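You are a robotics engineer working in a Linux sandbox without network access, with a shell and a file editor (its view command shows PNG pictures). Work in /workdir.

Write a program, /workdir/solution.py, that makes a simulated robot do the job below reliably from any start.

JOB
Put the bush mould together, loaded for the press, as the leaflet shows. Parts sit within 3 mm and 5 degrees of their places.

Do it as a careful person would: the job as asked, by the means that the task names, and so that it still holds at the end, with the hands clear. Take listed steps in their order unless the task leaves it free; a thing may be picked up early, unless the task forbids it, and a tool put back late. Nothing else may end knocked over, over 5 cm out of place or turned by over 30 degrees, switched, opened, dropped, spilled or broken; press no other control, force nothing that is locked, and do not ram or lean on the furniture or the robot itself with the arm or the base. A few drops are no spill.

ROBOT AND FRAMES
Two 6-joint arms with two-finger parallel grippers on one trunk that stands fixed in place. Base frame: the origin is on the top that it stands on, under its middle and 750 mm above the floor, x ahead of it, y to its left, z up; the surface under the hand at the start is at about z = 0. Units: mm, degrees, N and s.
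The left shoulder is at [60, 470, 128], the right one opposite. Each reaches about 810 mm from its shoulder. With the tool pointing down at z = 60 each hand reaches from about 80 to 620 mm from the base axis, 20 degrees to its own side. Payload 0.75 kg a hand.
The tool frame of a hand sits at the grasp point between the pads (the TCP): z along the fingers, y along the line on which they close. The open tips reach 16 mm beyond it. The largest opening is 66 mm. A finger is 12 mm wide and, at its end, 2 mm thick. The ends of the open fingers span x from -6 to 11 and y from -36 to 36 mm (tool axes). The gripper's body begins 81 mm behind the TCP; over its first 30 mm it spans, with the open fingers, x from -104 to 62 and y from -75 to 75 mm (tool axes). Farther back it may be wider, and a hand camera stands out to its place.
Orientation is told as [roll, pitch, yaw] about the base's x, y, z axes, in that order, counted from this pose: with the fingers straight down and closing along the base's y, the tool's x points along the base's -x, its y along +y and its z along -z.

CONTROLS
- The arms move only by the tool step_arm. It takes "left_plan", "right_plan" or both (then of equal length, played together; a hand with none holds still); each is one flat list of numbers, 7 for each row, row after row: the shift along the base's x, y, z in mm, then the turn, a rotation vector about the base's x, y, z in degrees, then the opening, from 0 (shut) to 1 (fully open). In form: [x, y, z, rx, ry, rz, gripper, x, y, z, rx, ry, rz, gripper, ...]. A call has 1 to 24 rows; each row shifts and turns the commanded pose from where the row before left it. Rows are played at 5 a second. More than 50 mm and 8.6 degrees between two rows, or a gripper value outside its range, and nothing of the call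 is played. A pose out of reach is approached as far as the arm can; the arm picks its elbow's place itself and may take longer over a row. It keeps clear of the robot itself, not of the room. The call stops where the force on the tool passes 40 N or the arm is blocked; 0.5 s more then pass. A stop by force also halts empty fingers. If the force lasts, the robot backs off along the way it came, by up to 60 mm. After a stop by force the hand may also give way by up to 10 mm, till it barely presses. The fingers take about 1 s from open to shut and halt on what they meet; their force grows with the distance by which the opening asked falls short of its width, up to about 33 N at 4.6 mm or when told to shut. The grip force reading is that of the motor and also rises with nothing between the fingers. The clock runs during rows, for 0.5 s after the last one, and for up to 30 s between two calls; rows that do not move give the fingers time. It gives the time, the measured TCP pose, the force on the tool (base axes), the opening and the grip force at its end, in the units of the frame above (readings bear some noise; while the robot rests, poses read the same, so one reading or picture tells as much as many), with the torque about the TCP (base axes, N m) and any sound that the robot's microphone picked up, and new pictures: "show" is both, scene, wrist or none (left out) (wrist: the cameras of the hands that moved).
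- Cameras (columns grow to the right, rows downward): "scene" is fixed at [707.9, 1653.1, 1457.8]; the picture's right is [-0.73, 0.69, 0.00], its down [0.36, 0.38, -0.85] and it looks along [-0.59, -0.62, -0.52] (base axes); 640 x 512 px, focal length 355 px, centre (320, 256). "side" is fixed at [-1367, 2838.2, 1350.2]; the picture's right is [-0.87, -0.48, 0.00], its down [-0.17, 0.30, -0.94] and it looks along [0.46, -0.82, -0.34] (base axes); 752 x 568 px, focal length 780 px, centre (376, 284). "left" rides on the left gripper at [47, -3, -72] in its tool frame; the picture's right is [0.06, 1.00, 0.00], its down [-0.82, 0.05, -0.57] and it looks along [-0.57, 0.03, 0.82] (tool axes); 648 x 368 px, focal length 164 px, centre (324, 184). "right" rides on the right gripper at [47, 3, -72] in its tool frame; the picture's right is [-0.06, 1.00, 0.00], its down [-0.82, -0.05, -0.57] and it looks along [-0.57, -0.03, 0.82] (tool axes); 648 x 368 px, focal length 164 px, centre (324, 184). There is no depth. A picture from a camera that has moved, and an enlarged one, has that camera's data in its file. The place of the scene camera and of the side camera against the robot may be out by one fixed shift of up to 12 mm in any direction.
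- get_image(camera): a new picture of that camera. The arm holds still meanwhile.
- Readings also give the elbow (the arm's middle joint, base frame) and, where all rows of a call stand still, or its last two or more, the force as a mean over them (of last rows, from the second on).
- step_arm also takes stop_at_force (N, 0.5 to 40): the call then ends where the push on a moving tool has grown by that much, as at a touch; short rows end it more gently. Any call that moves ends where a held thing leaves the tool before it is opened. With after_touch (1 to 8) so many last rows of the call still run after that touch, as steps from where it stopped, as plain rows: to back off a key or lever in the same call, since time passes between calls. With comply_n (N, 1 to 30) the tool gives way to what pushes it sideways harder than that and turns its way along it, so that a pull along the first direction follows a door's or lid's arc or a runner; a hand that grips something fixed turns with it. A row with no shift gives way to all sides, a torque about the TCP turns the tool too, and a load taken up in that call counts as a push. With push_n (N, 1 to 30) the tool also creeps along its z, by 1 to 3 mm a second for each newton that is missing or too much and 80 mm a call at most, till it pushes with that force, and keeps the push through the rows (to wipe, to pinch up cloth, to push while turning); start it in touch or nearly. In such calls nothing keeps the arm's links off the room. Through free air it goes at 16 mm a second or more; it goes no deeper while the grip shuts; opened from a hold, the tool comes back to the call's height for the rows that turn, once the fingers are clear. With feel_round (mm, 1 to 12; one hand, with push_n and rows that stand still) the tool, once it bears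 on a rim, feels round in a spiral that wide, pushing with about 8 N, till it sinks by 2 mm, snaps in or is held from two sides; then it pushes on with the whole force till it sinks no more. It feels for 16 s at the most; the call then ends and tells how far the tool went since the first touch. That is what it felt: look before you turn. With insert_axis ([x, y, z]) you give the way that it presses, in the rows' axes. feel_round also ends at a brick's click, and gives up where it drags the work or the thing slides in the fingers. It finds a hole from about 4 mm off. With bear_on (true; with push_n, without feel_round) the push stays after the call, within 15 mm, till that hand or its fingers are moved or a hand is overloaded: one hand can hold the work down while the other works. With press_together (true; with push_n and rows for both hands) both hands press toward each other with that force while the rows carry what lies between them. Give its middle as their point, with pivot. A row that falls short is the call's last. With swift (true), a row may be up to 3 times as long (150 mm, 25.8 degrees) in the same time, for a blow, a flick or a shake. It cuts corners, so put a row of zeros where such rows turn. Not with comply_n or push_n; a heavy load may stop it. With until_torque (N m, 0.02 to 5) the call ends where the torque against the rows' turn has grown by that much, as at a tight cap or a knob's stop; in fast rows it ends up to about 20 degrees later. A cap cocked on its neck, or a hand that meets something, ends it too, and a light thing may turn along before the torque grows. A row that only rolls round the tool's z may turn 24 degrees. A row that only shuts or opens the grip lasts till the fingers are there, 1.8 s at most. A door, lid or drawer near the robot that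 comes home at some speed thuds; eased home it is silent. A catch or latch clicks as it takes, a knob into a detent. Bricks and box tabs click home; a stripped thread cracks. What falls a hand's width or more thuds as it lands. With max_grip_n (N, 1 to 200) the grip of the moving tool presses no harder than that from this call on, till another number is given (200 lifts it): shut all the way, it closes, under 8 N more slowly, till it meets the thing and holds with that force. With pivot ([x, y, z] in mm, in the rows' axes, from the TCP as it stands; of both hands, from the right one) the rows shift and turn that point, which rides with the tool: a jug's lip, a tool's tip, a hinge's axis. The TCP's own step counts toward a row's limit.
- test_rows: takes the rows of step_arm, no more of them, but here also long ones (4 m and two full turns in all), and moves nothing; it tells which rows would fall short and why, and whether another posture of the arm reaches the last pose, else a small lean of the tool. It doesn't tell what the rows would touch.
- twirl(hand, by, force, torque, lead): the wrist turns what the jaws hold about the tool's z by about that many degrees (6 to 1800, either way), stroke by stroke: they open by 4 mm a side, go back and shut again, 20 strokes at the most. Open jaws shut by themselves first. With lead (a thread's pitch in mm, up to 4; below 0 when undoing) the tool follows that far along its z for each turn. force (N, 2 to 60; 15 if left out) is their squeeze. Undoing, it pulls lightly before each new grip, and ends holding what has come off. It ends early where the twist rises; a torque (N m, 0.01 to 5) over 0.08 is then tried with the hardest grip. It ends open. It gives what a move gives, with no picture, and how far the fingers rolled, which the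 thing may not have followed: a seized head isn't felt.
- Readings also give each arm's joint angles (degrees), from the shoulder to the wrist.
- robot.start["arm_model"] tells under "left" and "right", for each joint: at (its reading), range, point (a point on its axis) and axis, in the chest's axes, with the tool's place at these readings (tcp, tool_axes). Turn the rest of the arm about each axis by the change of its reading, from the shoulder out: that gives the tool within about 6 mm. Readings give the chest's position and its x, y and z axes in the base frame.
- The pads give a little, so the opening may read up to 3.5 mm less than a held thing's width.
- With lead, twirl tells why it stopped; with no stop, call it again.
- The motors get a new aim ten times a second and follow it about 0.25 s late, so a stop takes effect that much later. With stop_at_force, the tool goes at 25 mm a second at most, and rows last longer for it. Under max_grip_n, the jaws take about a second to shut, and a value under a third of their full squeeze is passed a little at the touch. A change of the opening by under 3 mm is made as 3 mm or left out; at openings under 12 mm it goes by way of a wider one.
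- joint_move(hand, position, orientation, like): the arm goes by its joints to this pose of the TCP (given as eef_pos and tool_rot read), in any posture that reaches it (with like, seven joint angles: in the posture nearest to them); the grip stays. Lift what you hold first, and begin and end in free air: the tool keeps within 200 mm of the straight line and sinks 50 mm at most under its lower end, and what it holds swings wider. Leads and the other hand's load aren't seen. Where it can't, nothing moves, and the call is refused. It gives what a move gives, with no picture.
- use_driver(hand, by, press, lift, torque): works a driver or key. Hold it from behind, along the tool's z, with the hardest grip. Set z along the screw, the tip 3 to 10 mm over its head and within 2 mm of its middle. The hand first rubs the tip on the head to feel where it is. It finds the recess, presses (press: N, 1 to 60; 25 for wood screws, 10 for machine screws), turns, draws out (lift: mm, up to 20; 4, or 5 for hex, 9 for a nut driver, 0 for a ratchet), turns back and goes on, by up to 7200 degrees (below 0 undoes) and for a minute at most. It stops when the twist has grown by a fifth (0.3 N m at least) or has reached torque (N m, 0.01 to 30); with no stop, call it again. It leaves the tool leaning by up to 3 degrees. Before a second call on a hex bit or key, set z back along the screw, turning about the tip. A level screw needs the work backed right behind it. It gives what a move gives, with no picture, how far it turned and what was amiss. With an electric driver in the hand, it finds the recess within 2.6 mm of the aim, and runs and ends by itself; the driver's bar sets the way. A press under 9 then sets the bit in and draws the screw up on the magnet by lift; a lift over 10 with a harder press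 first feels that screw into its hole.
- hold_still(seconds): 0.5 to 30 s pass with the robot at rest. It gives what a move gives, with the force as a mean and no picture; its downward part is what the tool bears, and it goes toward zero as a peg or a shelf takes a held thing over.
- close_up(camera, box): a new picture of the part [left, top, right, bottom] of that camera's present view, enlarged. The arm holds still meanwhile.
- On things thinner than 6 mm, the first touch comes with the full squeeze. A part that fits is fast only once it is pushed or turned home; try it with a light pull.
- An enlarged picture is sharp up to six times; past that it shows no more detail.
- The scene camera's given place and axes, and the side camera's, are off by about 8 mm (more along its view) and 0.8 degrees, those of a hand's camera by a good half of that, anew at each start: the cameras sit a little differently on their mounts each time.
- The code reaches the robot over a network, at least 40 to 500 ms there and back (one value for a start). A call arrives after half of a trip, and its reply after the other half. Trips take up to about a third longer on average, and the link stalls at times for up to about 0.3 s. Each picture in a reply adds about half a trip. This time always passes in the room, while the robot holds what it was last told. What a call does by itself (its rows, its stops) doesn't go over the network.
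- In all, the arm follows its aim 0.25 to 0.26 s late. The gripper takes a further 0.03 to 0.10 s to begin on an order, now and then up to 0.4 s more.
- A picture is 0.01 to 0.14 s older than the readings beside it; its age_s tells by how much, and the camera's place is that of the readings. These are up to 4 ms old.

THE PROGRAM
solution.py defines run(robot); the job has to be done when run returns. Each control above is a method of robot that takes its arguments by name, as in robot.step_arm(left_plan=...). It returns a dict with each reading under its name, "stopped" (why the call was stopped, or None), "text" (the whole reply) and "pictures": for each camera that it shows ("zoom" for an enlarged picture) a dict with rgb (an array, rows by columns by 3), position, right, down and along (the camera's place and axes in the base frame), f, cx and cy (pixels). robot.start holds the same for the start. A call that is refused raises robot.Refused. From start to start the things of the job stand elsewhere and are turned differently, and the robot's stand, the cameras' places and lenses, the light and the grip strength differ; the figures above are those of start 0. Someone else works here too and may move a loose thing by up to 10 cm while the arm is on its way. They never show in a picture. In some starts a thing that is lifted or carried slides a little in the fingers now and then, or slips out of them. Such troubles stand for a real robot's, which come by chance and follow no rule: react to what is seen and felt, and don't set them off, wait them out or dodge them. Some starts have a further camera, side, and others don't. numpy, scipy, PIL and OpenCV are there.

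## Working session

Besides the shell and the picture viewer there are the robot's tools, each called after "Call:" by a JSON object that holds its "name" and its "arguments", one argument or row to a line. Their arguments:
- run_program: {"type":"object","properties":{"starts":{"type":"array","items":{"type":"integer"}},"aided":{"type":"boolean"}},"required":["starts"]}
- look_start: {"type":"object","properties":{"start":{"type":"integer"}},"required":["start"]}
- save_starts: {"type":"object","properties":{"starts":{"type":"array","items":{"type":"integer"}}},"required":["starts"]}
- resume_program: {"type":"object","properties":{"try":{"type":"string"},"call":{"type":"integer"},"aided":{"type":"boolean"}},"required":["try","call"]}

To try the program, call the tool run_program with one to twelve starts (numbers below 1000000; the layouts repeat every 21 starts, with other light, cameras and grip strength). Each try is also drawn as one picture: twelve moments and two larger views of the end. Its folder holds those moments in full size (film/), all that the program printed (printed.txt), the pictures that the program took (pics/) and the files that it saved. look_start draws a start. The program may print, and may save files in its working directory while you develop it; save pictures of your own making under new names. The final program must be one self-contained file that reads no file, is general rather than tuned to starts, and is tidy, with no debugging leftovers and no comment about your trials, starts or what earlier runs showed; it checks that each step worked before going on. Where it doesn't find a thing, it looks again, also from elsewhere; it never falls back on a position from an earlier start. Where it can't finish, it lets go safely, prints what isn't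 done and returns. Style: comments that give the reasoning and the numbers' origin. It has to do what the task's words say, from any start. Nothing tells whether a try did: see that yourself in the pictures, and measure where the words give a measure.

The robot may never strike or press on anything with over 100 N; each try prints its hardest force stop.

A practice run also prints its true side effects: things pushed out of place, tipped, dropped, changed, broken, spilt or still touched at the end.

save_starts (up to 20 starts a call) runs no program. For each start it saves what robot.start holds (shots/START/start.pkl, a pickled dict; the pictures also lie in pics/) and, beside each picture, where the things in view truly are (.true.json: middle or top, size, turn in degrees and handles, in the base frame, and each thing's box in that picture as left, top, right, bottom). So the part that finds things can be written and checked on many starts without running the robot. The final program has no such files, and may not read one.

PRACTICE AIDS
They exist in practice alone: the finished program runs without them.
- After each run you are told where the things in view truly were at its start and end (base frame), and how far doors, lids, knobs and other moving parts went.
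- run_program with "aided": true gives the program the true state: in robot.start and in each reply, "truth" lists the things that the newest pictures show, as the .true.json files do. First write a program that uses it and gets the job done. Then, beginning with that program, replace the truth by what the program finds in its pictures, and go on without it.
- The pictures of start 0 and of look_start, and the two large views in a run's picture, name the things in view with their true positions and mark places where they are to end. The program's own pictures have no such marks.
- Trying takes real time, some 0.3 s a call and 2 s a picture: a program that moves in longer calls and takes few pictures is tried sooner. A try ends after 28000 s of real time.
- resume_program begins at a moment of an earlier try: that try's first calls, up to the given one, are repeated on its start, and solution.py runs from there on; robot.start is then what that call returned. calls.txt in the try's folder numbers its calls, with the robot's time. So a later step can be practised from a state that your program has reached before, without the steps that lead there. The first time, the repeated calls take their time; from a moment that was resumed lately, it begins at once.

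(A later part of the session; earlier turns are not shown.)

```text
truly, at the start (base frame, mm): mould base middle [310.0, -5.0, 12.0], turned -88.0 degrees; guide pin middle [406.0, 77.0, 50.0], turned -80.0 degrees; guide pin middle [441.0, -128.0, 50.0], turned -80.0 degrees; core pin middle [428.0, 256.0, 20.0], turned -6.0 degrees; inner tube middle [280.0, 242.0, 12.0], turned 132.0 degrees; outer shell middle [197.0, -104.0, 12.0], turned -167.0 degrees; core pin middle [478.0, 161.0, 20.0], turned -158.0 degrees; inner tube middle [317.0, 138.0, 12.0], turned -72.0 degrees; outer shell middle [370.0, 146.0, 12.0], turned -105.0 degrees; core pin middle [231.0, 61.0, 20.0], turned -146.0 degrees; inner tube middle [376.0, 288.0, 12.0], turned -146.0 degrees; outer shell middle [208.0, 217.0, 12.0], turned 12.0 degrees; cavity plate middle [140.0, -288.0, 12.0], turned -157.0 degrees; pot plate middle [319.0, -282.0, 10.0], turned -103.0 degrees; rubber charge middle [154.0, -2.0, 6.0], turned 156.0 degrees; rubber charge middle [135.0, 109.0, 6.0], turned 16.0 degrees
truly, at the end (base frame, mm): mould base middle [310.0, -5.0, 12.0], turned -88.0 degrees; guide pin middle [308.0, 81.0, 51.0], turned -100.0 degrees; guide pin middle [313.0, -91.0, 51.0], turned -73.0 degrees; inner tube middle [310.0, -5.0, 36.0], turned 115.0 degrees; outer shell middle [312.0, -51.0, 36.0], turned -147.0 degrees; core pin middle [309.0, 42.0, 27.0], turned 102.0 degrees; inner tube middle [309.0, 42.0, 36.0], turned 99.0 degrees; outer shell middle [309.0, 43.0, 36.0], turned -106.0 degrees; core pin middle [312.0, -52.0, 27.0], turned 54.0 degrees; outer shell middle [310.0, -4.0, 36.0], turned 12.0 degrees; cavity plate middle [311.0, -4.0, 36.0], turned -88.0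 degrees; pot plate middle [310.0, -4.0, 58.0], turned -88.0 degrees; rubber charge middle [311.0, -33.0, 58.0], turned -88.0 degrees; rubber charge middle [309.0, 23.0, 58.0], turned 92.0 degrees; plunger plate middle [311.0, -4.0, 75.0], turned -88.0 degrees; set button middle [235.0, 357.0, 6.0], turned -40.0 degrees
[-1.2  0.5  0.9] mm F [-0.8  1.4  0.7] 
[ 475 1047s]     step off 1.51 z 85.1 [0.1 0.1 0.1] deg [1.4 0.5 0.2] mm F [-1.8  2.4  0.5] 
[ 476 1049s]     step off 0.91 z 84.6 [-0.2  0.4 -0.2] deg [ 0.2 -0.8 -0.3] mm F [-0.7  1.3  0.8] 
[ 477 1050s]     step off 0.89 z 84.1 [0.1 0.2 0.2] deg [ 0.8  0.4 -0.8] mm F [0.5 0.4 0.9] 
[ 478 1051s]     step off 0.83 z 84.1 [0.2 0.4 0.2] deg [ 0.1  0.7 -0.8] mm F [ 0.  -0.5  0. ] 
[ 479 1052s]     step off 1.14 z 84.0 [-0.3  0.4 -0.2] deg [-0.  -1.  -0.9] mm F [ 0.8 -3.3  1.5] 
[ 480 1054s]     step off 1.46 z 83.8 [0.4 0.4 0.3] deg [ 0.2  1.3 -1.1] mm F [-2.3  3.7  0.1] 
[ 481 1055s]     step off 0.82 z 83.7 [-0.2  0.4 -0.1] deg [-0.1 -0.7 -1.2] mm F [ 0.8 -1.5  1.7] 
[ 485 1069s]   SITS rubber charge [ 0.  0. -0.] deg [ 1.6 -0.   0. ] mm home 0.49 raised 0.66
[ 485 1069s]        #44 merits 0.64/586 0.71/310 0.49/99
[ 485 1070s] PLAN plunger plate 0.0 right from [ 429. -329.] ease 20.6/20.2 lean 0 
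[ 489 1079s]   look [ 0.2 -0.1 -0.1] deg [ 0.6  1.5 -1.4] mm #45 merits 0.78/163
[ 491 1082s]     step off 0.18 z 43.0 [-0.1  0.   0. ] deg [-0.1 -0.1 -0.5] mm F [ 0.2 -0.5  1.5] 
[ 492 1082s]     step off 0.59 z 40.9 [ 0.1 -0.1  0. ] deg [ 0.4 -0.4  0.4] mm F [ 0.1 -0.5  2.7] 
[ 494 1084s]     step off 0.62 z 20.8 [ 0.1 -0.1 -0. ] deg [ 0.5 -0.3 -1. ] mm F [0.3 0.3 2.7] 
[ 495 1086s]   picked: opening 55.6 off [ 0.2 -0.1 -0. ] deg [-1.  -0.  -2.3] mm
[ 498 1094s]   in hand [ 0.   0.2 -0. ] deg [ 0.1  0.  -0.9] mm
[ 498 1094s]   aim: base [-0.2  0.1 -0.1] deg [ 1.2  1.8 -1.5] mm #46 merits 0.81/157 0.78/501 [ 75.  25.  69.  -0.  87. -14.]
[ 501 1100s]     step off 0.86 z 104.6 [-0.1  0.  -0.3] deg [-0.4 -0.1 -1.7] mm F [ 1.5  1.3 -0.8] 
[ 502 1101s]     step off 0.63 z 101.7 [-0.3  0.1  0.1] deg [-0.4 -0.3 -1.5] mm F [-4.1 -8.1 -4.9] 
[ 503 1102s]     step off 0.66 z 100.7 [-0.  -0.1  0.1] deg [0.2 0.5 2.5] mm F [-0.3  0.6 -1.6] (0,)
[ 504 1108s]     step off 1.42 z 93.7 [-0.2  0.1  0.1] deg [-1.1 -0.6 -4.4] mm F [-2.2 -4.8 -3.5] (np.int64(4),)
[ 504 1108s]   enter: True
[ 505 1114s]     slide z 84.4 [-0.   0.   0.2] deg [-0.4  0.2  0.6] mm F [ 2.4  2.7 -1.7] (0,)
[ 506 1119s]     slide z 83.4 [0.  0.  0.2] deg [-0.4  0.1  1.1] mm F [2.2 4.5 1.2] (0,)
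[ 506 1119s]   lower: True [0.  0.  0.2] deg [-1.  -0.2  1.1] mm F [2.2 4.5 1.2]
[ 511 1135s]   SITS plunger plate [-0.5  0.1  0.2] deg [-0.1  0.4 -0.1] mm home 0.85 raised 0.85
[ 511 1135s]        #47 merits 0.59/495 0.85/239
The mould is together and loaded.
[ 514 1141s] end

start 19: the program ran to its end; ended at 1779 s after 791 calls; force stops 0; side effects: none; picture: runs/023_start19/film.png
truly, at the start (base frame, mm): mould base middle [271.0, -75.0, 12.0], turned -86.0 degrees; guide pin middle [365.0, 24.0, 50.0], turned -90.0 degrees; guide pin middle [365.0, -184.0, 50.0], turned -90.0 degrees; core pin middle [190.0, 247.0, 20.0], turned -93.0 degrees; inner tube middle [132.0, 143.0, 12.0], turned -2.0 degrees; outer shell middle [13.0, 193.0, 12.0], turned 166.0 degrees; core pin middle [128.0, 36.0, 20.0], turned -65.0 degrees; inner tube middle [168.0, -54.0, 12.0], turned 158.0 degrees; outer shell middle [387.0, 275.0, 12.0], turned -14.0 degrees; core pin middle [417.0, -194.0, 20.0], turned 148.0 degrees; inner tube middle [177.0, 128.0, 12.0], turned 85.0 degrees; outer shell middle [97.0, 90.0, 12.0], turned 150.0 degrees; cavity plate middle [44.0, -221.0, 12.0], turned -118.0 degrees; pot plate middle [272.0, -372.0, 10.0], turned -92.0 degrees; rubber charge middle [353.0, 100.0, 6.0], turned -130.0 degrees; rubber charge middle [486.0, 163.0, 6.0], turned -179.0 degrees
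truly, at the end (base frame, mm): mould base middle [271.0, -75.0, 12.0], turned -86.0 degrees; guide pin middle [264.0, 10.0, 51.0], turned -108.0 degrees; guide pin middle [277.0, -161.0, 51.0], turned -104.0 degrees; core pin middle [267.0, -28.0, 27.0], turned -120.0 degrees; inner tube middle [271.0, -75.0, 36.0], turned 17.0 degrees; outer shell middle [270.0, -75.0, 36.0], turned -157.0 degrees; core pin middle [274.0, -122.0, 27.0], turned 128.0 degrees; inner tube middle [274.0, -122.0, 36.0], turned 175.0 degrees; outer shell middle [267.0, -29.0, 36.0], turned -67.0 degrees; core pin middle [271.0, -75.0, 27.0], turned 150.0 degrees; inner tube middle [267.0, -28.0, 36.0], turned 76.0 degrees; outer shell middle [274.0, -123.0, 36.0], turned 153.0 degrees; cavity plate middle [271.0, -75.0, 36.0], turned 94.0 degrees; pot plate middle [270.0, -76.0, 58.0], turned -86.0 degrees; rubber charge middle [268.0, -48.0, 58.0], turned 94.0 degrees; rubber charge middle [273.0, -104.0, 58.0], turned 95.0 degrees
m F [  5.9 -13.5   1.4] 
[ 752 1941s]     step off 0.30 z 88.2 [-0.3 -0.5 -0. ] deg [ 0.1 -0.1  1.2] mm F [  3.8 -11.1   0.3] 
[ 757 1952s]   SITS rubber charge [-0.  -0.  -0.2] deg [ 0.3 -0.9  0.4] mm home 0.77 raised 0.80
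[ 757 1952s]        #53 merits 0.72/568 0.76/297 0.77/96
[ 757 1952s] PLAN plunger plate 0.0 right from [ 380. -375.] ease 21.1/21.1 lean 0 
[ 760 1957s]   look [ 0.2 -0.1 -0. ] deg [ 0.4  1.8 -0.5] mm #54 merits 0.78/167
[ 762 1960s]     step off 0.44 z 43.5 [-0.4 -0.2 -0.2] deg [-0.5  0.1 -0.3] mm F [ 0.8 -0.3  1.9] 
[ 763 1961s]     step off 1.67 z 39.9 [-0.5  0.4  0.1] deg [-1.6  0.  -0.9] mm F [-1.2 -0.8  2.3] 
[ 764 1962s]     step off 0.76 z 39.7 [-0.4 -0.2  0.2] deg [ 0.6  0.5 -1.1] mm F [1.2 0.7 2.1] 
[ 766 1963s]     step off 0.43 z 23.7 [ 0.  -0.1 -0.2] deg [0.4 0.1 1.6] mm F [0.  1.4 3.1] 
[ 767 1964s]     step off 0.10 z 21.9 [ 0.  -0.1 -0.2] deg [ 0.1 -0.1 -0.1] mm F [ 0.7 -0.1  3.5] 
[ 768 1966s]   picked: opening 55.8 off [-0.  -0.  -0.2] deg [-0.1  0.  -0.7] mm
[ 771 1973s]   in hand [ 0.   0.1 -0.1] deg [ 0.2 -0.2 -0.7] mm
[ 771 1974s]   aim: base [0.1 0.  0.1] deg [ 0.2 -1.  -1.4] mm #55 merits 0.77/157 0.73/451 [ 78.   9.  92.   1.  79. -17.]
[ 774 1980s]     step off 0.59 z 107.5 [ 0.2 -0.   0. ] deg [-0.4 -0.5 -0.6] mm F [ 0.9  1.6 -1.4] 
[ 775 1982s]     step off 1.09 z 104.0 [-0.3 -0.1 -0.1] deg [-0.6 -0.7 -1.1] mm F [-1.9 -3.3 -2.3] 
[ 776 1983s]     step off 0.55 z 103.3 [-0.1 -0.2  0.3] deg [ 0.  -0.1 -1.8] mm F [-1.3 -2.4 -3.3] 
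[ 777 1988s]     step off 1.51 z 102.5 [ 0.2 -0.3 -0.1] deg [0.1 1.4 2.4] mm F [ 0.9  0.2 -0.4] (0,)
[ 778 1999s]     step off 0.74 z 101.7 [-0.3 -0.3 -0.1] deg [-0.7  0.  -1.1] mm F [-0.7 -2.1 -3.8] 
[ 779 2008s]     step off 0.95 z 96.1 [-0.4 -0.3 -0. ] deg [-1.1  0.1 -3.1] mm F [-1.6 -0.7 -2.7] (np.int64(4),)
[ 779 2008s]   enter: True
[ 780 2013s]     slide z 88.6 [ 0.1 -0.2 -0. ] deg [-0.6  1.4  2.5] mm F [ 0.7  0.7 -0.9] (0,)
[ 781 2018s]     slide z 86.8 [ 0.1 -0.1  0.1] deg [-0.4  1.   2.7] mm F [ 0.2  1.2 -1.5] (0,)
[ 782 2020s]     slide z 86.2 [-0.  -0.1  0.1] deg [-0.4  0.9  2.1] mm F [-0.1  0.5 -1.9] (0,)
[ 783 2028s]     slide z 85.2 [-0. -0.  0.] deg [-0.6  0.8  1.1] mm F [-0.1  0.3  2.3] (4,)
[ 783 2028s]   lower: True [-0. -0.  0.] deg [-1.2  0.9  1.1] mm F [-0.1  0.3  2.3]
[ 788 2051s]   SITS plunger plate [-0.4 -0.3  0.2] deg [ 0.3  0.  -0.4] mm home 0.86 raised 0.86
[ 788 2051s]        #56 merits 0.57/447 0.86/208
The mould is together and loaded.
[ 791 2056s] end
```

```bash
cd /workdir; wc -l src/*; cat src/00_head.py src/10_geom.py src/15_parts.py
```

```text
   10 src/00_head.py
  307 src/10_geom.py
   82 src/15_parts.py
  204 src/20_vision.py
  319 src/30_arm.py
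   84 src/35_room.py
  236 src/40_bench.py
  535 src/50_job.py
   14 src/90_run.py
 1791 total
"""Put the bush mould together as its leaflet shows."""
import itertools

import cv2
import numpy as np
from scipy.fft import fft2, ifft2
from scipy.optimize import least_squares, lsq_linear
from scipy.spatial import ConvexHull
from scipy.spatial.transform import Rotation

# ---------------------------------------------------------------- poses (4 x 4, mm, radians)

DEG = np.pi / 180
UP = np.array([0.0, 0.0, 1.0])
FINGERS_DOWN = np.diag([-1.0, 1.0, -1.0])


class Trouble(Exception):
    """A step didn't work; the message says what was seen or felt."""


class Surprise(Trouble):
    """Things don't stand as they were last seen, so the bench has to be looked over again."""


def turn(vector):
    return cv2.Rodrigues(np.array(vector, float))[0]


def pose(R=np.eye(3), p=(0, 0, 0)):
    T = np.eye(4)
    T[:3, :3], T[:3, 3] = R, p
    return T


def flat(x, y, z=0.0, yaw=0.0):
    return pose(turn(yaw * UP), (x, y, z))


def inverse(T):
    return pose(T[:3, :3].T, -T[:3, :3].T @ T[:3, 3])


def apply(T, points):
    return np.asarray(points, float) @ T[:3, :3].T + T[:3, 3]


def nudge(T, x):
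    """T turned about its own origin by x[:3] and shifted by x[3:], both in the outer axes."""
    return pose(turn(x[:3]) @ T[:3, :3], T[:3, 3] + x[3:])


def shifted(T, shift):
    return pose(T[:3, :3], T[:3, 3] + shift)


def gap(A, B):
    """The nudge that takes B to A."""
    R = Rotation.from_matrix(A[:3, :3] @ B[:3, :3].T)
    return np.r_[R.as_rotvec(), A[:3, 3] - B[:3, 3]]


def norm(v):
    return float(np.linalg.norm(v))


def unit(v):
    return v / np.maximum(np.linalg.norm(v, axis=-1, keepdims=True), 1e-9)


def yaw_of(T):
    return np.arctan2(T[1, 0], T[0, 0])


def tilt_of(T):
    """Angle between a body's z and the vertical, whichever end is up."""
    return np.arccos(min(1.0, abs(T[2, 2])))


def wrap(angle, period=2 * np.pi):
    return (angle + period / 2) % period - period / 2


def facing(T, like):
    """The pose of a thing that is the same turned by 180 degrees, turned to be nearest to `like`."""
    return T if T[:3, 0] @ like[:3, 0] > 0 else T @ flat(0, 0, 0, np.pi)


def attitude(yaw, lean):
    """Tool axes: the camera looks towards `yaw`, and the fingers lean that way by `lean`."""
    return turn(yaw * UP) @ turn([0, -lean, 0]) @ FINGERS_DOWN


# ---------------------------------------------------------------- shapes

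class Solid:
    """A convex body as half spaces: for lines of sight and for clearances."""

    def __init__(self, corners):
        self.corners = np.array(corners, float)
        hull = ConvexHull(self.corners)
        planes = np.unique(hull.equations.round(4), axis=0)
        self.normals, self.offsets = planes[:, :3], planes[:, 3]
        # Points every 7 mm along the hull's edges: nothing here is thin enough to slip between.
        pairs = {pair for face in hull.simplices for pair in itertools.combinations(sorted(face), 2)}
        self.points = np.unique(np.vstack([np.linspace(a, b, int(norm(b - a) / 7) + 2)
                                           for a, b in self.corners[list(pairs)]]).round(1), axis=0)
        self.middle = (self.corners.min(0) + self.corners.max(0)) / 2
        self.radius = np.linalg.norm(self.corners - self.middle, axis=1).max()

    def distance(self, points):
        """Never more than the true distance; negative inside."""
        return (points @ self.normals.T + self.offsets).max(-1)

    def hides(self, eye, points):
        start = self.normals @ eye + self.offsets - 0.3
        slope = (points - eye) @ self.normals.T
        with np.errstate(divide="ignore", invalid="ignore"):
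            t = -start / slope
        enter = np.where(slope < 0, t, 0).max(-1)
        leave = np.where(slope >= 0, t, 1).min(-1)
        # A ray counts as free over its last 2 mm, where things rest on each other.
        return enter < np.minimum(leave, 1 - 2 / np.linalg.norm(points - eye, axis=-1))


def cuboid(xs, ys, zs):
    return Solid(list(itertools.product(xs, ys, zs)))


def post(*sections):
    """The hull of level circles, each given as (x, z, radius)."""
    return Solid([(x + r * np.cos(a), r * np.sin(a), z) for x, z, r in sections for a in np.arange(12) * 30 * DEG])


def solids_of(bodies):
    return [(solid, body.T) for body in bodies for solid in body.shape.solids]


def in_sight(eye, points, solids):
    seen = np.ones(len(points), bool)
    if not (len(points) and solids):
        return seen
    # Only solids whose bounding ball meets a ray need the full test.
    towards = np.array([T[:3, :3] @ solid.middle + T[:3, 3] for solid, T in solids]) - eye
    passing = (towards ** 2).sum(1) - np.maximum((unit(points - eye) @ towards.T).max(0), 0) ** 2
    for (solid, T), square in zip(solids, passing):
        if square < solid.radius ** 2:
            back = inverse(T)
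            seen[seen] = ~solid.hides(apply(back, eye), apply(back, points[seen]))
    return seen


class Shape:
    """What a thing shows as edges in a picture, sampled about every `pitch` mm.

    A sample is a point, the edge's direction there and the outward normals of the two faces
    that meet; it is in view when either face is. Rounded edges move with the eye.
    """

    def __init__(self, pitch):
        self.pitch = pitch
        self.sharp, self.rounded = np.zeros((0, 4, 3)), np.zeros((0, 5, 3))
        self.solids = []

    def _along(self, a, b, *more):
        a, b = np.array(a, float), np.array(b, float)
        count = max(3, int(norm(b - a) / self.pitch))
        points = a + (np.arange(count)[:, None] + 0.5) / count * (b - a)
        return np.stack(np.broadcast_arrays(points, unit(b - a), *map(np.array, more)), 1)

    def line(self, a, b, face, other):
        self.sharp = np.vstack([self.sharp, self._along(a, b, face, other)])

    def fillet(self, a, b, radius, face=(0, 0, 0), other=(0, 0, 0)):
        """A rounded edge round the axis a-b; without faces, both sides of a barrel."""
        for side in (radius, -radius):
            self.rounded = np.vstack([self.rounded, self._along(a, b, face, other, (side, 0, 0))])

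    def ring(self, centre, radius, slope=0.0, other=0.0):
        """A level circle between faces whose normals lie `slope` and `other` out from +z."""
        count = int(np.clip(2 * np.pi * radius / self.pitch, 16, 60))
        a = np.arange(count) * 2 * np.pi / count
        out = np.c_[np.cos(a), np.sin(a), 0 * a]
        faces = [np.sin(s) * out + np.cos(s) * UP for s in (slope, other)]
        self.sharp = np.vstack([self.sharp, np.stack(
            [np.array(centre) + radius * out, np.cross(UP, out), *faces], 1)])

    def box(self, length, width, low, high, foot=True):
        corners = np.array([(1, 1, 0), (1, -1, 0), (-1, -1, 0), (-1, 1, 0)]) * [length / 2, width / 2, 0]
        faces = np.array([(1, 0, 0), (0, -1, 0), (-1, 0, 0), (0, 1, 0)], float)
        for i in range(4):
            a, b = corners[i], corners[(i + 1) % 4]
            self.line(a + high * UP, b + high * UP, UP, faces[i])
            self.line(a + low * UP, a + high * UP, faces[i], faces[i - 1])
            if foot:
                self.line(a + low * UP, b + low * UP, -UP, faces[i])
        self.solids.append(cuboid((-length / 2, length / 2), (-width / 2, width / 2), (low, high)))

    def edges(self, eye):
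        """Points and directions of the edges that face `eye` (in the thing's own frame)."""
        s, r = self.sharp, self.rounded
        sight = unit(eye - s[:, 0])
        facing = np.maximum((sight * s[:, 2]).sum(1), (sight * s[:, 3]).sum(1)) > 0.05
        out = unit(np.cross(r[:, 1], eye - r[:, 0])) * np.sign(r[:, 4, :1])
        radius = np.abs(r[:, 4, :1])
        # Seen from a finite distance the outline lies a little towards the eye.
        across = np.cross(np.cross(r[:, 1], eye - r[:, 0]), r[:, 1])
        out = unit(out + radius * across / ((across ** 2).sum(1, keepdims=True) + 1e-9))
        outline = np.minimum((out * r[:, 2]).sum(1), (out * r[:, 3]).sum(1)) >= 0
        points = np.vstack([s[facing, 0], (r[:, 0] + radius * out)[outline]])
        along = np.vstack([s[facing, 1], r[outline, 1]])
        # An edge within 11 degrees of the line of sight shrinks to a few pixels and tells nothing.
        broadside = np.abs((unit(eye - points) * along).sum(1)) < 0.98
        return points[broadside], along[broadside]

    def corners(self):
        return np.vstack([solid.corners for solid in self.solids] or [self.sharp[:, 0]])


class Assembly(Shape):
    """Bodies that move as one and hide each other's edges."""

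    def __init__(self, members):
        super().__init__(0)
        self.members = members

    def corners(self):
        return np.vstack([apply(body.T, body.shape.corners()) for body in self.members])

    def edges(self, eye):
        found = []
        for body in self.members:
            points, along = body.shape.edges(apply(inverse(body.T), eye))
            points, along = apply(body.T, points), along @ body.T[:3, :3].T
            seen = in_sight(eye, points, solids_of(other for other in self.members if other is not body))
            found.append((points[seen], along[seen]))
        return (np.vstack(column) for column in zip(*found))


class Turned(Shape):
    """A pin or sleeve along z about its middle, the same at both ends."""

    def __init__(self, diameter, length, chamfer, bore=0.0):
        super().__init__(max(1.0, length / 40))
        r, h, self.bore = diameter / 2, length / 2, bore
        for end, slopes in ((1, (0, 45 * DEG, 90 * DEG)), (-1, (180 * DEG, 135 * DEG, 90 * DEG))):
            self.ring((0, 0, end * h), r - chamfer, slopes[0], slopes[1])
            self.ring((0, 0, end * (h - chamfer)), r, slopes[1], slopes[2])
            if bore:
                self.ring((0, 0, end * h), bore / 2 + chamfer, slopes[0], slopes[0])
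                self.ring((0, 0, end * (h - chamfer)), bore / 2, slopes[0], slopes[0])
        self.fillet((0, 0, chamfer - h), (0, 0, h - chamfer), r)
        self.solids.append(post((0, -h, r), (0, h, r)))

    def edges(self, eye):
        """The bore's far end shows through its near one: on a black part, the clearest edge."""
        points, along = super().edges(eye)
        far = self.sharp[(np.abs(np.linalg.norm(self.sharp[:, 0, :2], axis=1) - self.bore / 2) < 0.01)
                         & (self.sharp[:, 0, 2] * eye[2] < 0)]
        rays = eye - far[:, 0]
        near = far[:, 0] - 2 * far[:, 0, 2:] * rays / rays[:, 2:]
        far = far[np.linalg.norm(near[:, :2], axis=1) < self.bore / 2 - 0.3]
        return np.vstack([points, far[:, 0]]), np.vstack([along, far[:, 1]])


def plate_shape(length, width, low, high, holes):
    shape = Shape(3.0)
    shape.box(length, width, low, high)
    shape.pitch = 1.8
    for x, diameter in holes:
        shape.ring((x, 0, high), diameter / 2)
    return shape


def slab_shape(size, radius):
    """A block with rounded edges, about its middle."""
    shape, half = Shape(1.5), np.array(size) / 2
    for i, j, k in ((0, 1, 2), (1, 2, 0), (2, 0, 1)):
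        for a, b in itertools.product((-1, 1), repeat=2):
            along, face, other = np.eye(3)[i], a * np.eye(3)[j], b * np.eye(3)[k]
            middle, reach = (face + other) * (half - radius), along * (half - radius)
            shape.fillet(middle - reach, middle + reach, radius, face, other)
    shape.solids.append(cuboid(*zip(-half, half)))
    return shape


# ---------------------------------------------------------------- the gripper, in the tool frame

MAX_OPENING = 66.0
TIP = np.array([2.9, 0.0, 14.9])    # middle between the fingertips, triangulated from pictures
# A finger's sections as (z, half width, inner y, outer y), y counted from its tip's inner face;
# measured in side views taken by the other hand.
FINGER_SECTIONS = np.array([(16, 6, 0, 2.5), (-4, 12, 1, 11), (-24, 20, 2.5, 21),
                            (-44, 29, 3.5, 25), (-58, 29, 4, 25), (-75, 21, 4, 25)])
FINGER = Solid([(TIP[0] + side * half, y, z) for z, half, inner, outer in FINGER_SECTIONS
                for side in (-1, 1) for y in (inner, outer)])
# Behind the fingers: their rail, the camera, the housing opposite it and the wrist.
HAND = [cuboid((-35, 25), (-75, 75), (-105, -72)), cuboid((25, 62), (-15, 15), (-110, -65)),
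        cuboid((-104, -35), (-25, 25), (-135, -81)), cuboid((-45, 45), (-50, 50), (-240, -105))]


def finger_frames(opening):
    """Where FINGER sits in the tool frame, and its mirror image."""
    return [pose(np.diag([1.0, side, 1.0]), (0, side * opening / 2, 0)) for side in (1, -1)]


def fingertips_shape(opening):
    """The outline of both fingertips as the hand's own camera sees it."""
    shape = Shape(1.0)
    outline = np.array([(-10.66, 2.31, -10), (-2.12, 0, 14.9), (7.92, 0, 14.9),
                        (7.92, 1.52, 14.9), (12.83, 12.71, -10)])
    for frame in finger_frames(opening):
        points = apply(frame, outline)
        for i in (0, 1, 3):
            shape.line(points[i], points[i + 1], -UP, -UP)
    return shape

# ---------------------------------------------------------------- the kit
# Sizes are those of the kit's parts, measured in enlarged pictures to about 0.2 mm.

class Kind:
    """A sort of thing. Its frame is at its middle, z up as it sits in the mould.

    `bite` is how far down from its top the fingertips take it; `weight` is in N; `gripped` is
    the shape of a soft thing between the fingers.
    """

    def __init__(self, name, shape, bite=0.0, weight=0.0, colour=None, is_round=False, gripped=None):
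        self.name, self.shape, self.bite, self.weight = name, shape, bite, weight
        self.colour, self.is_round, self.gripped = colour, is_round, gripped or shape
        self.length, self.width, self.height = np.ptp(shape.corners(), axis=0)
        self.rest = flat(0, 0, -shape.corners()[:, 2].min())


class Body:
    def __init__(self, kind, T):
        self.kind, self.shape, self.T = kind, kind.shape, T


GUIDE_X, CORE_X, CHARGE_X = (86, -86), (47, 0, -47), (28.5, -28.5)
HOLE_DEPTH, POT_DEPTH, POT = 16.5, 16.0, (119.5, 37.2)


def holes(xs, diameter):
    return [(x, diameter) for x in xs]


def pot_plate_shape():
    shape, (x, y) = plate_shape(204, 56, -10, 10, holes(GUIDE_X, 17.4)), np.array(POT) / 2
    rim = np.array([(x, y, 10), (x, -y, 10), (-x, -y, 10), (-x, y, 10)])
    for i in range(4):
        shape.line(rim[i - 1], rim[i], UP, UP)
    shape.solids = [cuboid((-102, 102), (-28, 28), (-10, 10 - POT_DEPTH))]
    for side in (1, -1):
        shape.solids += [cuboid((side * x, side * 102), (-28, 28), (-10, 10)),
                         cuboid((-x, x), (side * y, side * 28), (-10, 10))]
    return shape


def plunger_plate_shape():
    shape = plate_shape(204, 56, 1, 11, holes(GUIDE_X, 17.4))
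    shape.solids.append(cuboid((-59, 59), (-18, 18), (-11, 1)))
    return shape


def leaflet_shape():
    """An A3 sheet with a printed frame, leaning back on a prop; x points away from the reader."""
    shape, rise, front = Shape(4.0), unit(np.array([135.0, 0, 265])), (-0.89, 0, 0.45)
    for margin in (0, 8.5):
        ends = [margin * rise + (0, side * (210 - margin), 0) for side in (1, -1)]
        shape.line(*ends, front, front)
        for end in ends:
            shape.line(end, end + 250 * rise, front, front)
    shape.solids.append(Solid([(x, y, z) for x, z in ((-3, 0), (132, 265), (193, 0)) for y in (-213, 213)]))
    return shape


def solid_shape(*solids):
    shape = Shape(0)
    shape.solids = list(solids)
    return shape


BASE = Kind("mould base", plate_shape(220, 90, -12, 12, holes(GUIDE_X, 16.9) + holes(CORE_X, 12.9)))
GUIDE_PIN = Kind("guide pin", Turned(16, 87, 2.5), 20, 1.3, is_round=True)
CORE_PIN = Kind("core pin", Turned(12, 40.5, 1.5), 16, is_round=True)
TUBE = Kind("inner tube", Turned(19, 24, 0.65, 12.6), 14, colour="brass", is_round=True)
SHELL = Kind("outer shell", Turned(36, 24, 0.85, 30.3), 9, colour="black", is_round=True)
CAVITY_PLATE = Kind("cavity plate", plate_shape(204, 56, -12, 12, holes(GUIDE_X, 17.4) + holes(CORE_X, 37.4)), 18, 4.9)
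POT_PLATE = Kind("pot plate", pot_plate_shape(), 16, 4.4)
PLUNGER_PLATE = Kind("plunger plate", plunger_plate_shape(), 14, 4.4)
CHARGE = Kind("rubber charge", slab_shape((52, 29, 12), 2), 6.5, colour="black", gripped=slab_shape((52, 28.35, 12), 2))
LEAFLET = Kind("leaflet", leaflet_shape())
BLOCK = Kind("pin block", plate_shape(250, 48, -10, 10, []))
BLOCK_PLACES = [flat(x, 0, -4 + GUIDE_PIN.height / 2) for x in (104, -104)]
MAST = Kind("mast", solid_shape(post((0, 0, 49), (0, 52, 49)), post((0, 50, 43), (0, 118, 34)),
                                post((0, 100, 24), (-150, 620, 24))))
# With the margin that the robot's own guard keeps round it, as test_rows tells it.
ARM_FOOT = Kind("arm's foot", solid_shape(post((0, 0, 112), (0, 110, 112), (0, 145, 100), (0, 185, 76), (0, 205, 40))))
```

```bash
cd /workdir; cat src/20_vision.py
```

```text
# ---------------------------------------------------------------- pictures

WIDTH, HEIGHT, FOCAL = 648, 368, 163.5      # a hand camera's whole picture
FAINT = 2.5     # grey levels a pixel: an edge this steep counts half (grain is about 0.7)


class View:
    """One picture with the arm's state. Its camera pose follows the arm's calibration."""

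    def __init__(self, arm, picture):
        self.arm, self.q, self.opening = arm, arm.q.copy(), arm.opening
        self.f, self.centre = picture["f"], np.array([picture["cx"], picture["cy"]]) - 0.5
        self.rgb = np.asarray(picture["rgb"])
        self.smooth = cv2.GaussianBlur(self.rgb.astype(np.float32), (0, 0), 0.7)
        self.update()
        # Which pixels show no finger, with room for the camera's place being a little off.
        self.free = np.ones((HEIGHT, WIDTH), np.uint8)
        for frame in finger_frames(self.opening):
            outline = self.project(apply(self.tool @ frame, FINGER.points[FINGER.points[:, 2] > -50]))
            cv2.fillConvexPoly(self.free, cv2.convexHull(outline.astype(np.int32)), 0)
        self.free = cv2.erode(self.free, np.ones((int(self.f / 50) + 3,) * 2))
        self.table = np.percentile(self.smooth[::8, ::8].reshape(-1, 3), 75, axis=0) + 1

    def update(self):
        self.tool = self.arm.tool(self.q)
        self.camera = self.tool @ self.arm.mount

    def pixels(self, local):
        return local[..., :2] / np.maximum(local[..., 2:], 1.0) * self.f + self.centre

    def project(self, points):
        return self.pixels(apply(inverse(self.camera), points))

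    def scale(self, points):
        """Pixels to a millimetre at these points."""
        return self.f / np.maximum((points - self.camera[:3, 3]) @ self.camera[:3, 2], 20)

    def ground(self, uv, height):
        """Where the rays through these pixels meet a level plane (3 m off, near the horizon)."""
        rays = unit(np.c_[(uv - self.centre) / self.f, np.ones(len(uv))]) @ self.camera[:3, :3].T
        return self.camera[:2, 3] + rays[:, :2] * (height - self.camera[2, 3]) / np.minimum(rays[:, 2:], -0.08)

    def covers(self, points):
        local = apply(inverse(self.camera), points)
        uv = self.pixels(local)
        return local[:, 2].max() > 20 and (uv.max(0) > 0).all() and (uv.min(0) < (WIDTH, HEIGHT)).all()

    def sees(self, points, others=()):
        """Which points lie in the picture and behind neither a finger nor one of `others`."""
        uv = self.project(points)
        free = ((uv > 2) & (uv < (WIDTH - 3, HEIGHT - 3))).all(-1)
        fingers = [(FINGER, self.tool @ frame) for frame in finger_frames(self.opening)]
        free[free] = in_sight(self.camera[:3, 3], points[free], fingers + solids_of(others))
        return free

    def samples(self, shape, T, others):
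        """The edge points of a shape at T that show here, and their normals in the picture."""
        points, along = shape.edges(apply(inverse(T), self.camera[:3, 3]))
        points, along = apply(T, points), along @ T[:3, :3].T
        if others is not None:
            seen = self.sees(points, others)
            points, along = points[seen], along[seen]
        uv = self.project(points)
        normals = unit(self.project(points + 0.1 * along) - uv)[:, ::-1] * (1, -1)
        return points, uv, normals

    def tints(self, shape, T, others):
        """Colours within a shape's outline, as shares of the table's (most of any picture)."""
        solid = shape.solids[0]
        points = apply(T, solid.middle + 0.9 * (solid.points - solid.middle))
        points = points[self.sees(points, others)]
        return lookup(self.smooth, self.project(points)[None])[0] / self.table if len(points) else np.zeros((0, 3))

    def edge_peaks(self, uv, normals, reach):
        """Along each normal: the sub-pixel offsets of the edges and how much each counts."""
        steps = np.arange(-reach - 2, reach + 3)[None, :, None]
        profile = sum(lookup(self.smooth, (uv + k * normals[:, ::-1] * (1, -1))[:, None]
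                             + steps * normals[:, None]) for k in (-1.5, 0, 1.5)) / 3
        slope = np.sqrt(((profile[:, 2:] - profile[:, :-2]) ** 2).mean(2)) / 2
        a, b, c = slope[:, :-2], slope[:, 1:-1], slope[:, 2:]
        peak = (b >= a) & (b > c)
        offsets = np.arange(-reach, reach + 1) + peak * 0.5 * (a - c) / np.minimum(a - 2 * b + c, -1e-6)
        # Sharpening puts weaker echoes beside an edge; they count by their share of it.
        echo = b / np.maximum(cv2.dilate(slope, np.ones((1, 7)))[:, 1:-1], 1e-3)
        return offsets, peak * echo * b ** 2 / (b ** 2 + FAINT ** 2)


def lookup(image, uv):
    uv = uv.astype(np.float32)
    return cv2.remap(image, uv[..., 0], uv[..., 1], cv2.INTER_LINEAR, borderMode=cv2.BORDER_REPLICATE)


class Match:
    """A shape's pose in pictures: `score` is the share of its `count` edge points found."""

    def __init__(self, T, score=0.0, count=0, information=None):
        self.T, self.score, self.count, self.information = T, score, count, information

    def merit(self):
        return self.score * self.count / (self.count + 20)


def fit(shape, T, views, spread, reach=2.0, slop=0.25, others=(), prior=None):
    """Pull a shape from T onto the edges in `views`.

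    Each sample is drawn to the edges within `reach` mm, then to ever nearer ones, down to
    `slop` mm or a pixel. `spread` is how far the pose may be from `prior` (T if none is given),
    as a nudge.
    """
    prior = T if prior is None else prior
    stiffness = np.diag(1 / np.square(spread)) if np.ndim(spread) == 1 else np.linalg.inv(spread)
    views = [view for view in views if view.covers(apply(T, shape.corners()))]
    if not views:
        return Match(T)
    scale = np.median([view.scale(T[:3, 3]) for view in views])
    first, last = max(1.0, reach * scale), max(1.0, slop * scale)
    for width in np.r_[np.geomspace(max(first, last), last, int(np.log(first / last + 1) / 0.45) + 2), last]:
        rows = []
        for view in views:
            points, uv, normals = view.samples(shape, T, others)
            if len(points):
                local = apply(inverse(view.camera), points)
                pull = np.c_[normals, -(normals * local[:, :2]).sum(1) / local[:, 2]]
                pull = view.f / local[:, 2:] * pull @ view.camera[:3, :3].T
                rows.append((np.c_[np.cross(points - T[:3, 3], pull), pull],
                             *view.edge_peaks(uv, normals, int(2.5 * width) + 1)))
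        if not rows:
            return Match(T)
        J, offsets, strength = (np.vstack(column) for column in zip(*rows))
        x, back = np.zeros(6), gap(prior, T)
        for _ in range(3):
            w = strength * np.exp(-0.5 * ((offsets - (J @ x)[:, None]) / width) ** 2)
            total = w.sum(1)
            # Neighbouring samples share their errors, so four count as one reading.
            weighted = J.T * (total / (total + 0.2)) / (4 * width ** 2)
            information = weighted @ J
            x = np.linalg.solve(information + stiffness,
                                weighted @ ((w * offsets).sum(1) / (total + 1e-9)) + stiffness @ back)
        T = nudge(T, x)
    return Match(T, float(w.max(1).mean()), len(J), information)


def best(matches):
    """The best of some matches; one that rests on few edge points counts for less."""
    return max(matches, key=Match.merit, default=Match(np.eye(4)))


def edge_map(views, height, low, size, step):
    """The views' edges laid on a level plane, where only those at its height coincide.

    Each is a complex number with twice the gradient's angle, so dark on light is the same as
    light on dark, and a length that saturates at 1, so faint edges count as much as strong ones.
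    """
    total, weight = np.zeros(size[::-1], np.complex64), np.full(size[::-1], 1e-3, np.float32)
    for view in views:
        outline = (view.ground(np.array([(0, 0), (WIDTH, 0), (0, HEIGHT), (WIDTH, HEIGHT)]), height) - low) / step
        (x0, y0), (x1, y1) = (np.clip(v, 0, size).astype(int) for v in (outline.min(0), outline.max(0)))
        if min(x1 - x0, y1 - y0) < 5:
            continue
        x, y = np.meshgrid(low[0] + step * np.arange(x0, x1), low[1] + step * np.arange(y0, y1))
        grid = np.dstack([x, y, np.full_like(x, height)])
        uv, scale = view.project(grid), view.scale(grid)
        blur = 0.7 * step * np.median(scale)
        image = lookup(cv2.GaussianBlur(view.smooth, (0, 0), blur) if blur > 0.8 else view.smooth, uv)
        gx, gy = (cv2.Sobel(image, cv2.CV_32F, i, 1 - i, scale=1 / 8) for i in (1, 0))
        # Near and steep views tell more than far and slanting ones.
        share = cv2.remap(view.free, *np.moveaxis(uv.astype(np.float32), 2, 0), cv2.INTER_NEAREST)
        share = share * (scale * np.abs(unit(grid - view.camera[:3, 3])[..., 2]) ** 2) ** 2
        field = (gx * gx - gy * gy + 2j * gx * gy).mean(2) / ((gx * gx + gy * gy).mean(2) + FAINT ** 2)
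        total[y0:y1, x0:x1] += share * field
        weight[y0:y1, x0:x1] += share
    return total / weight


def candidates(shape, rest, yaws, views, low, high, count):
    """Likely poses of a shape that lies as `rest`, between the corners `low` and `high`: where
    its outline from above best covers the views' edges. `yaws` is the angle it may be turned by."""
    points, along = shape.edges(apply(inverse(rest), (0, 0, 1e4)))
    points, along = apply(rest, points), along @ rest[:3, :3].T
    level = np.abs(along[:, 2]) < 0.1
    top = level & (np.abs(points[:, 2] - np.percentile(points[level, 2], 70, method="nearest")) < 3)
    points, along = points[top], along[top]
    place, normal = points[:, 0] + 1j * points[:, 1], along[:, 1] - 1j * along[:, 0]
    radius = np.abs(place).max()
    step = max(0.8, radius / 45)
    low = np.array(low, float) - radius
    size = np.array([cv2.getOptimalDFTSize(int(v)) for v in (np.array(high) + radius - low) / step])
    spectrum = fft2(edge_map(views, points[:, 2].mean(), low, size, step))
    scores, turns = np.zeros(size[::-1], np.float32), np.zeros(size[::-1])
    # From one turn to the next the outline's far end moves by two cells.
    for yaw in np.arange(0, yaws + 1e-6, 2 * step / radius):
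        cells = place * np.exp(1j * yaw) / step
        template = np.zeros(size[::-1], np.complex64)
        np.add.at(template, (np.rint(cells.imag).astype(int), np.rint(cells.real).astype(int)),
                  (normal * np.exp(1j * yaw)) ** 2 / len(place))
        score = ifft2(spectrum * fft2(template).conj()).real
        turns[score > scores] = yaw
        scores = np.maximum(scores, score)
    rim = int(radius / step)
    peaks = scores >= np.maximum(cv2.dilate(scores, np.ones((9, 9))), 0.12)
    rows, columns = np.array(np.nonzero(peaks[rim:-rim, rim:-rim])) + rim
    return [flat(*(low + step * np.array([columns[i], rows[i]])), 0, turns[rows[i], columns[i]]) @ rest
            for i in np.argsort(-scores[rows, columns])[:count]]
```

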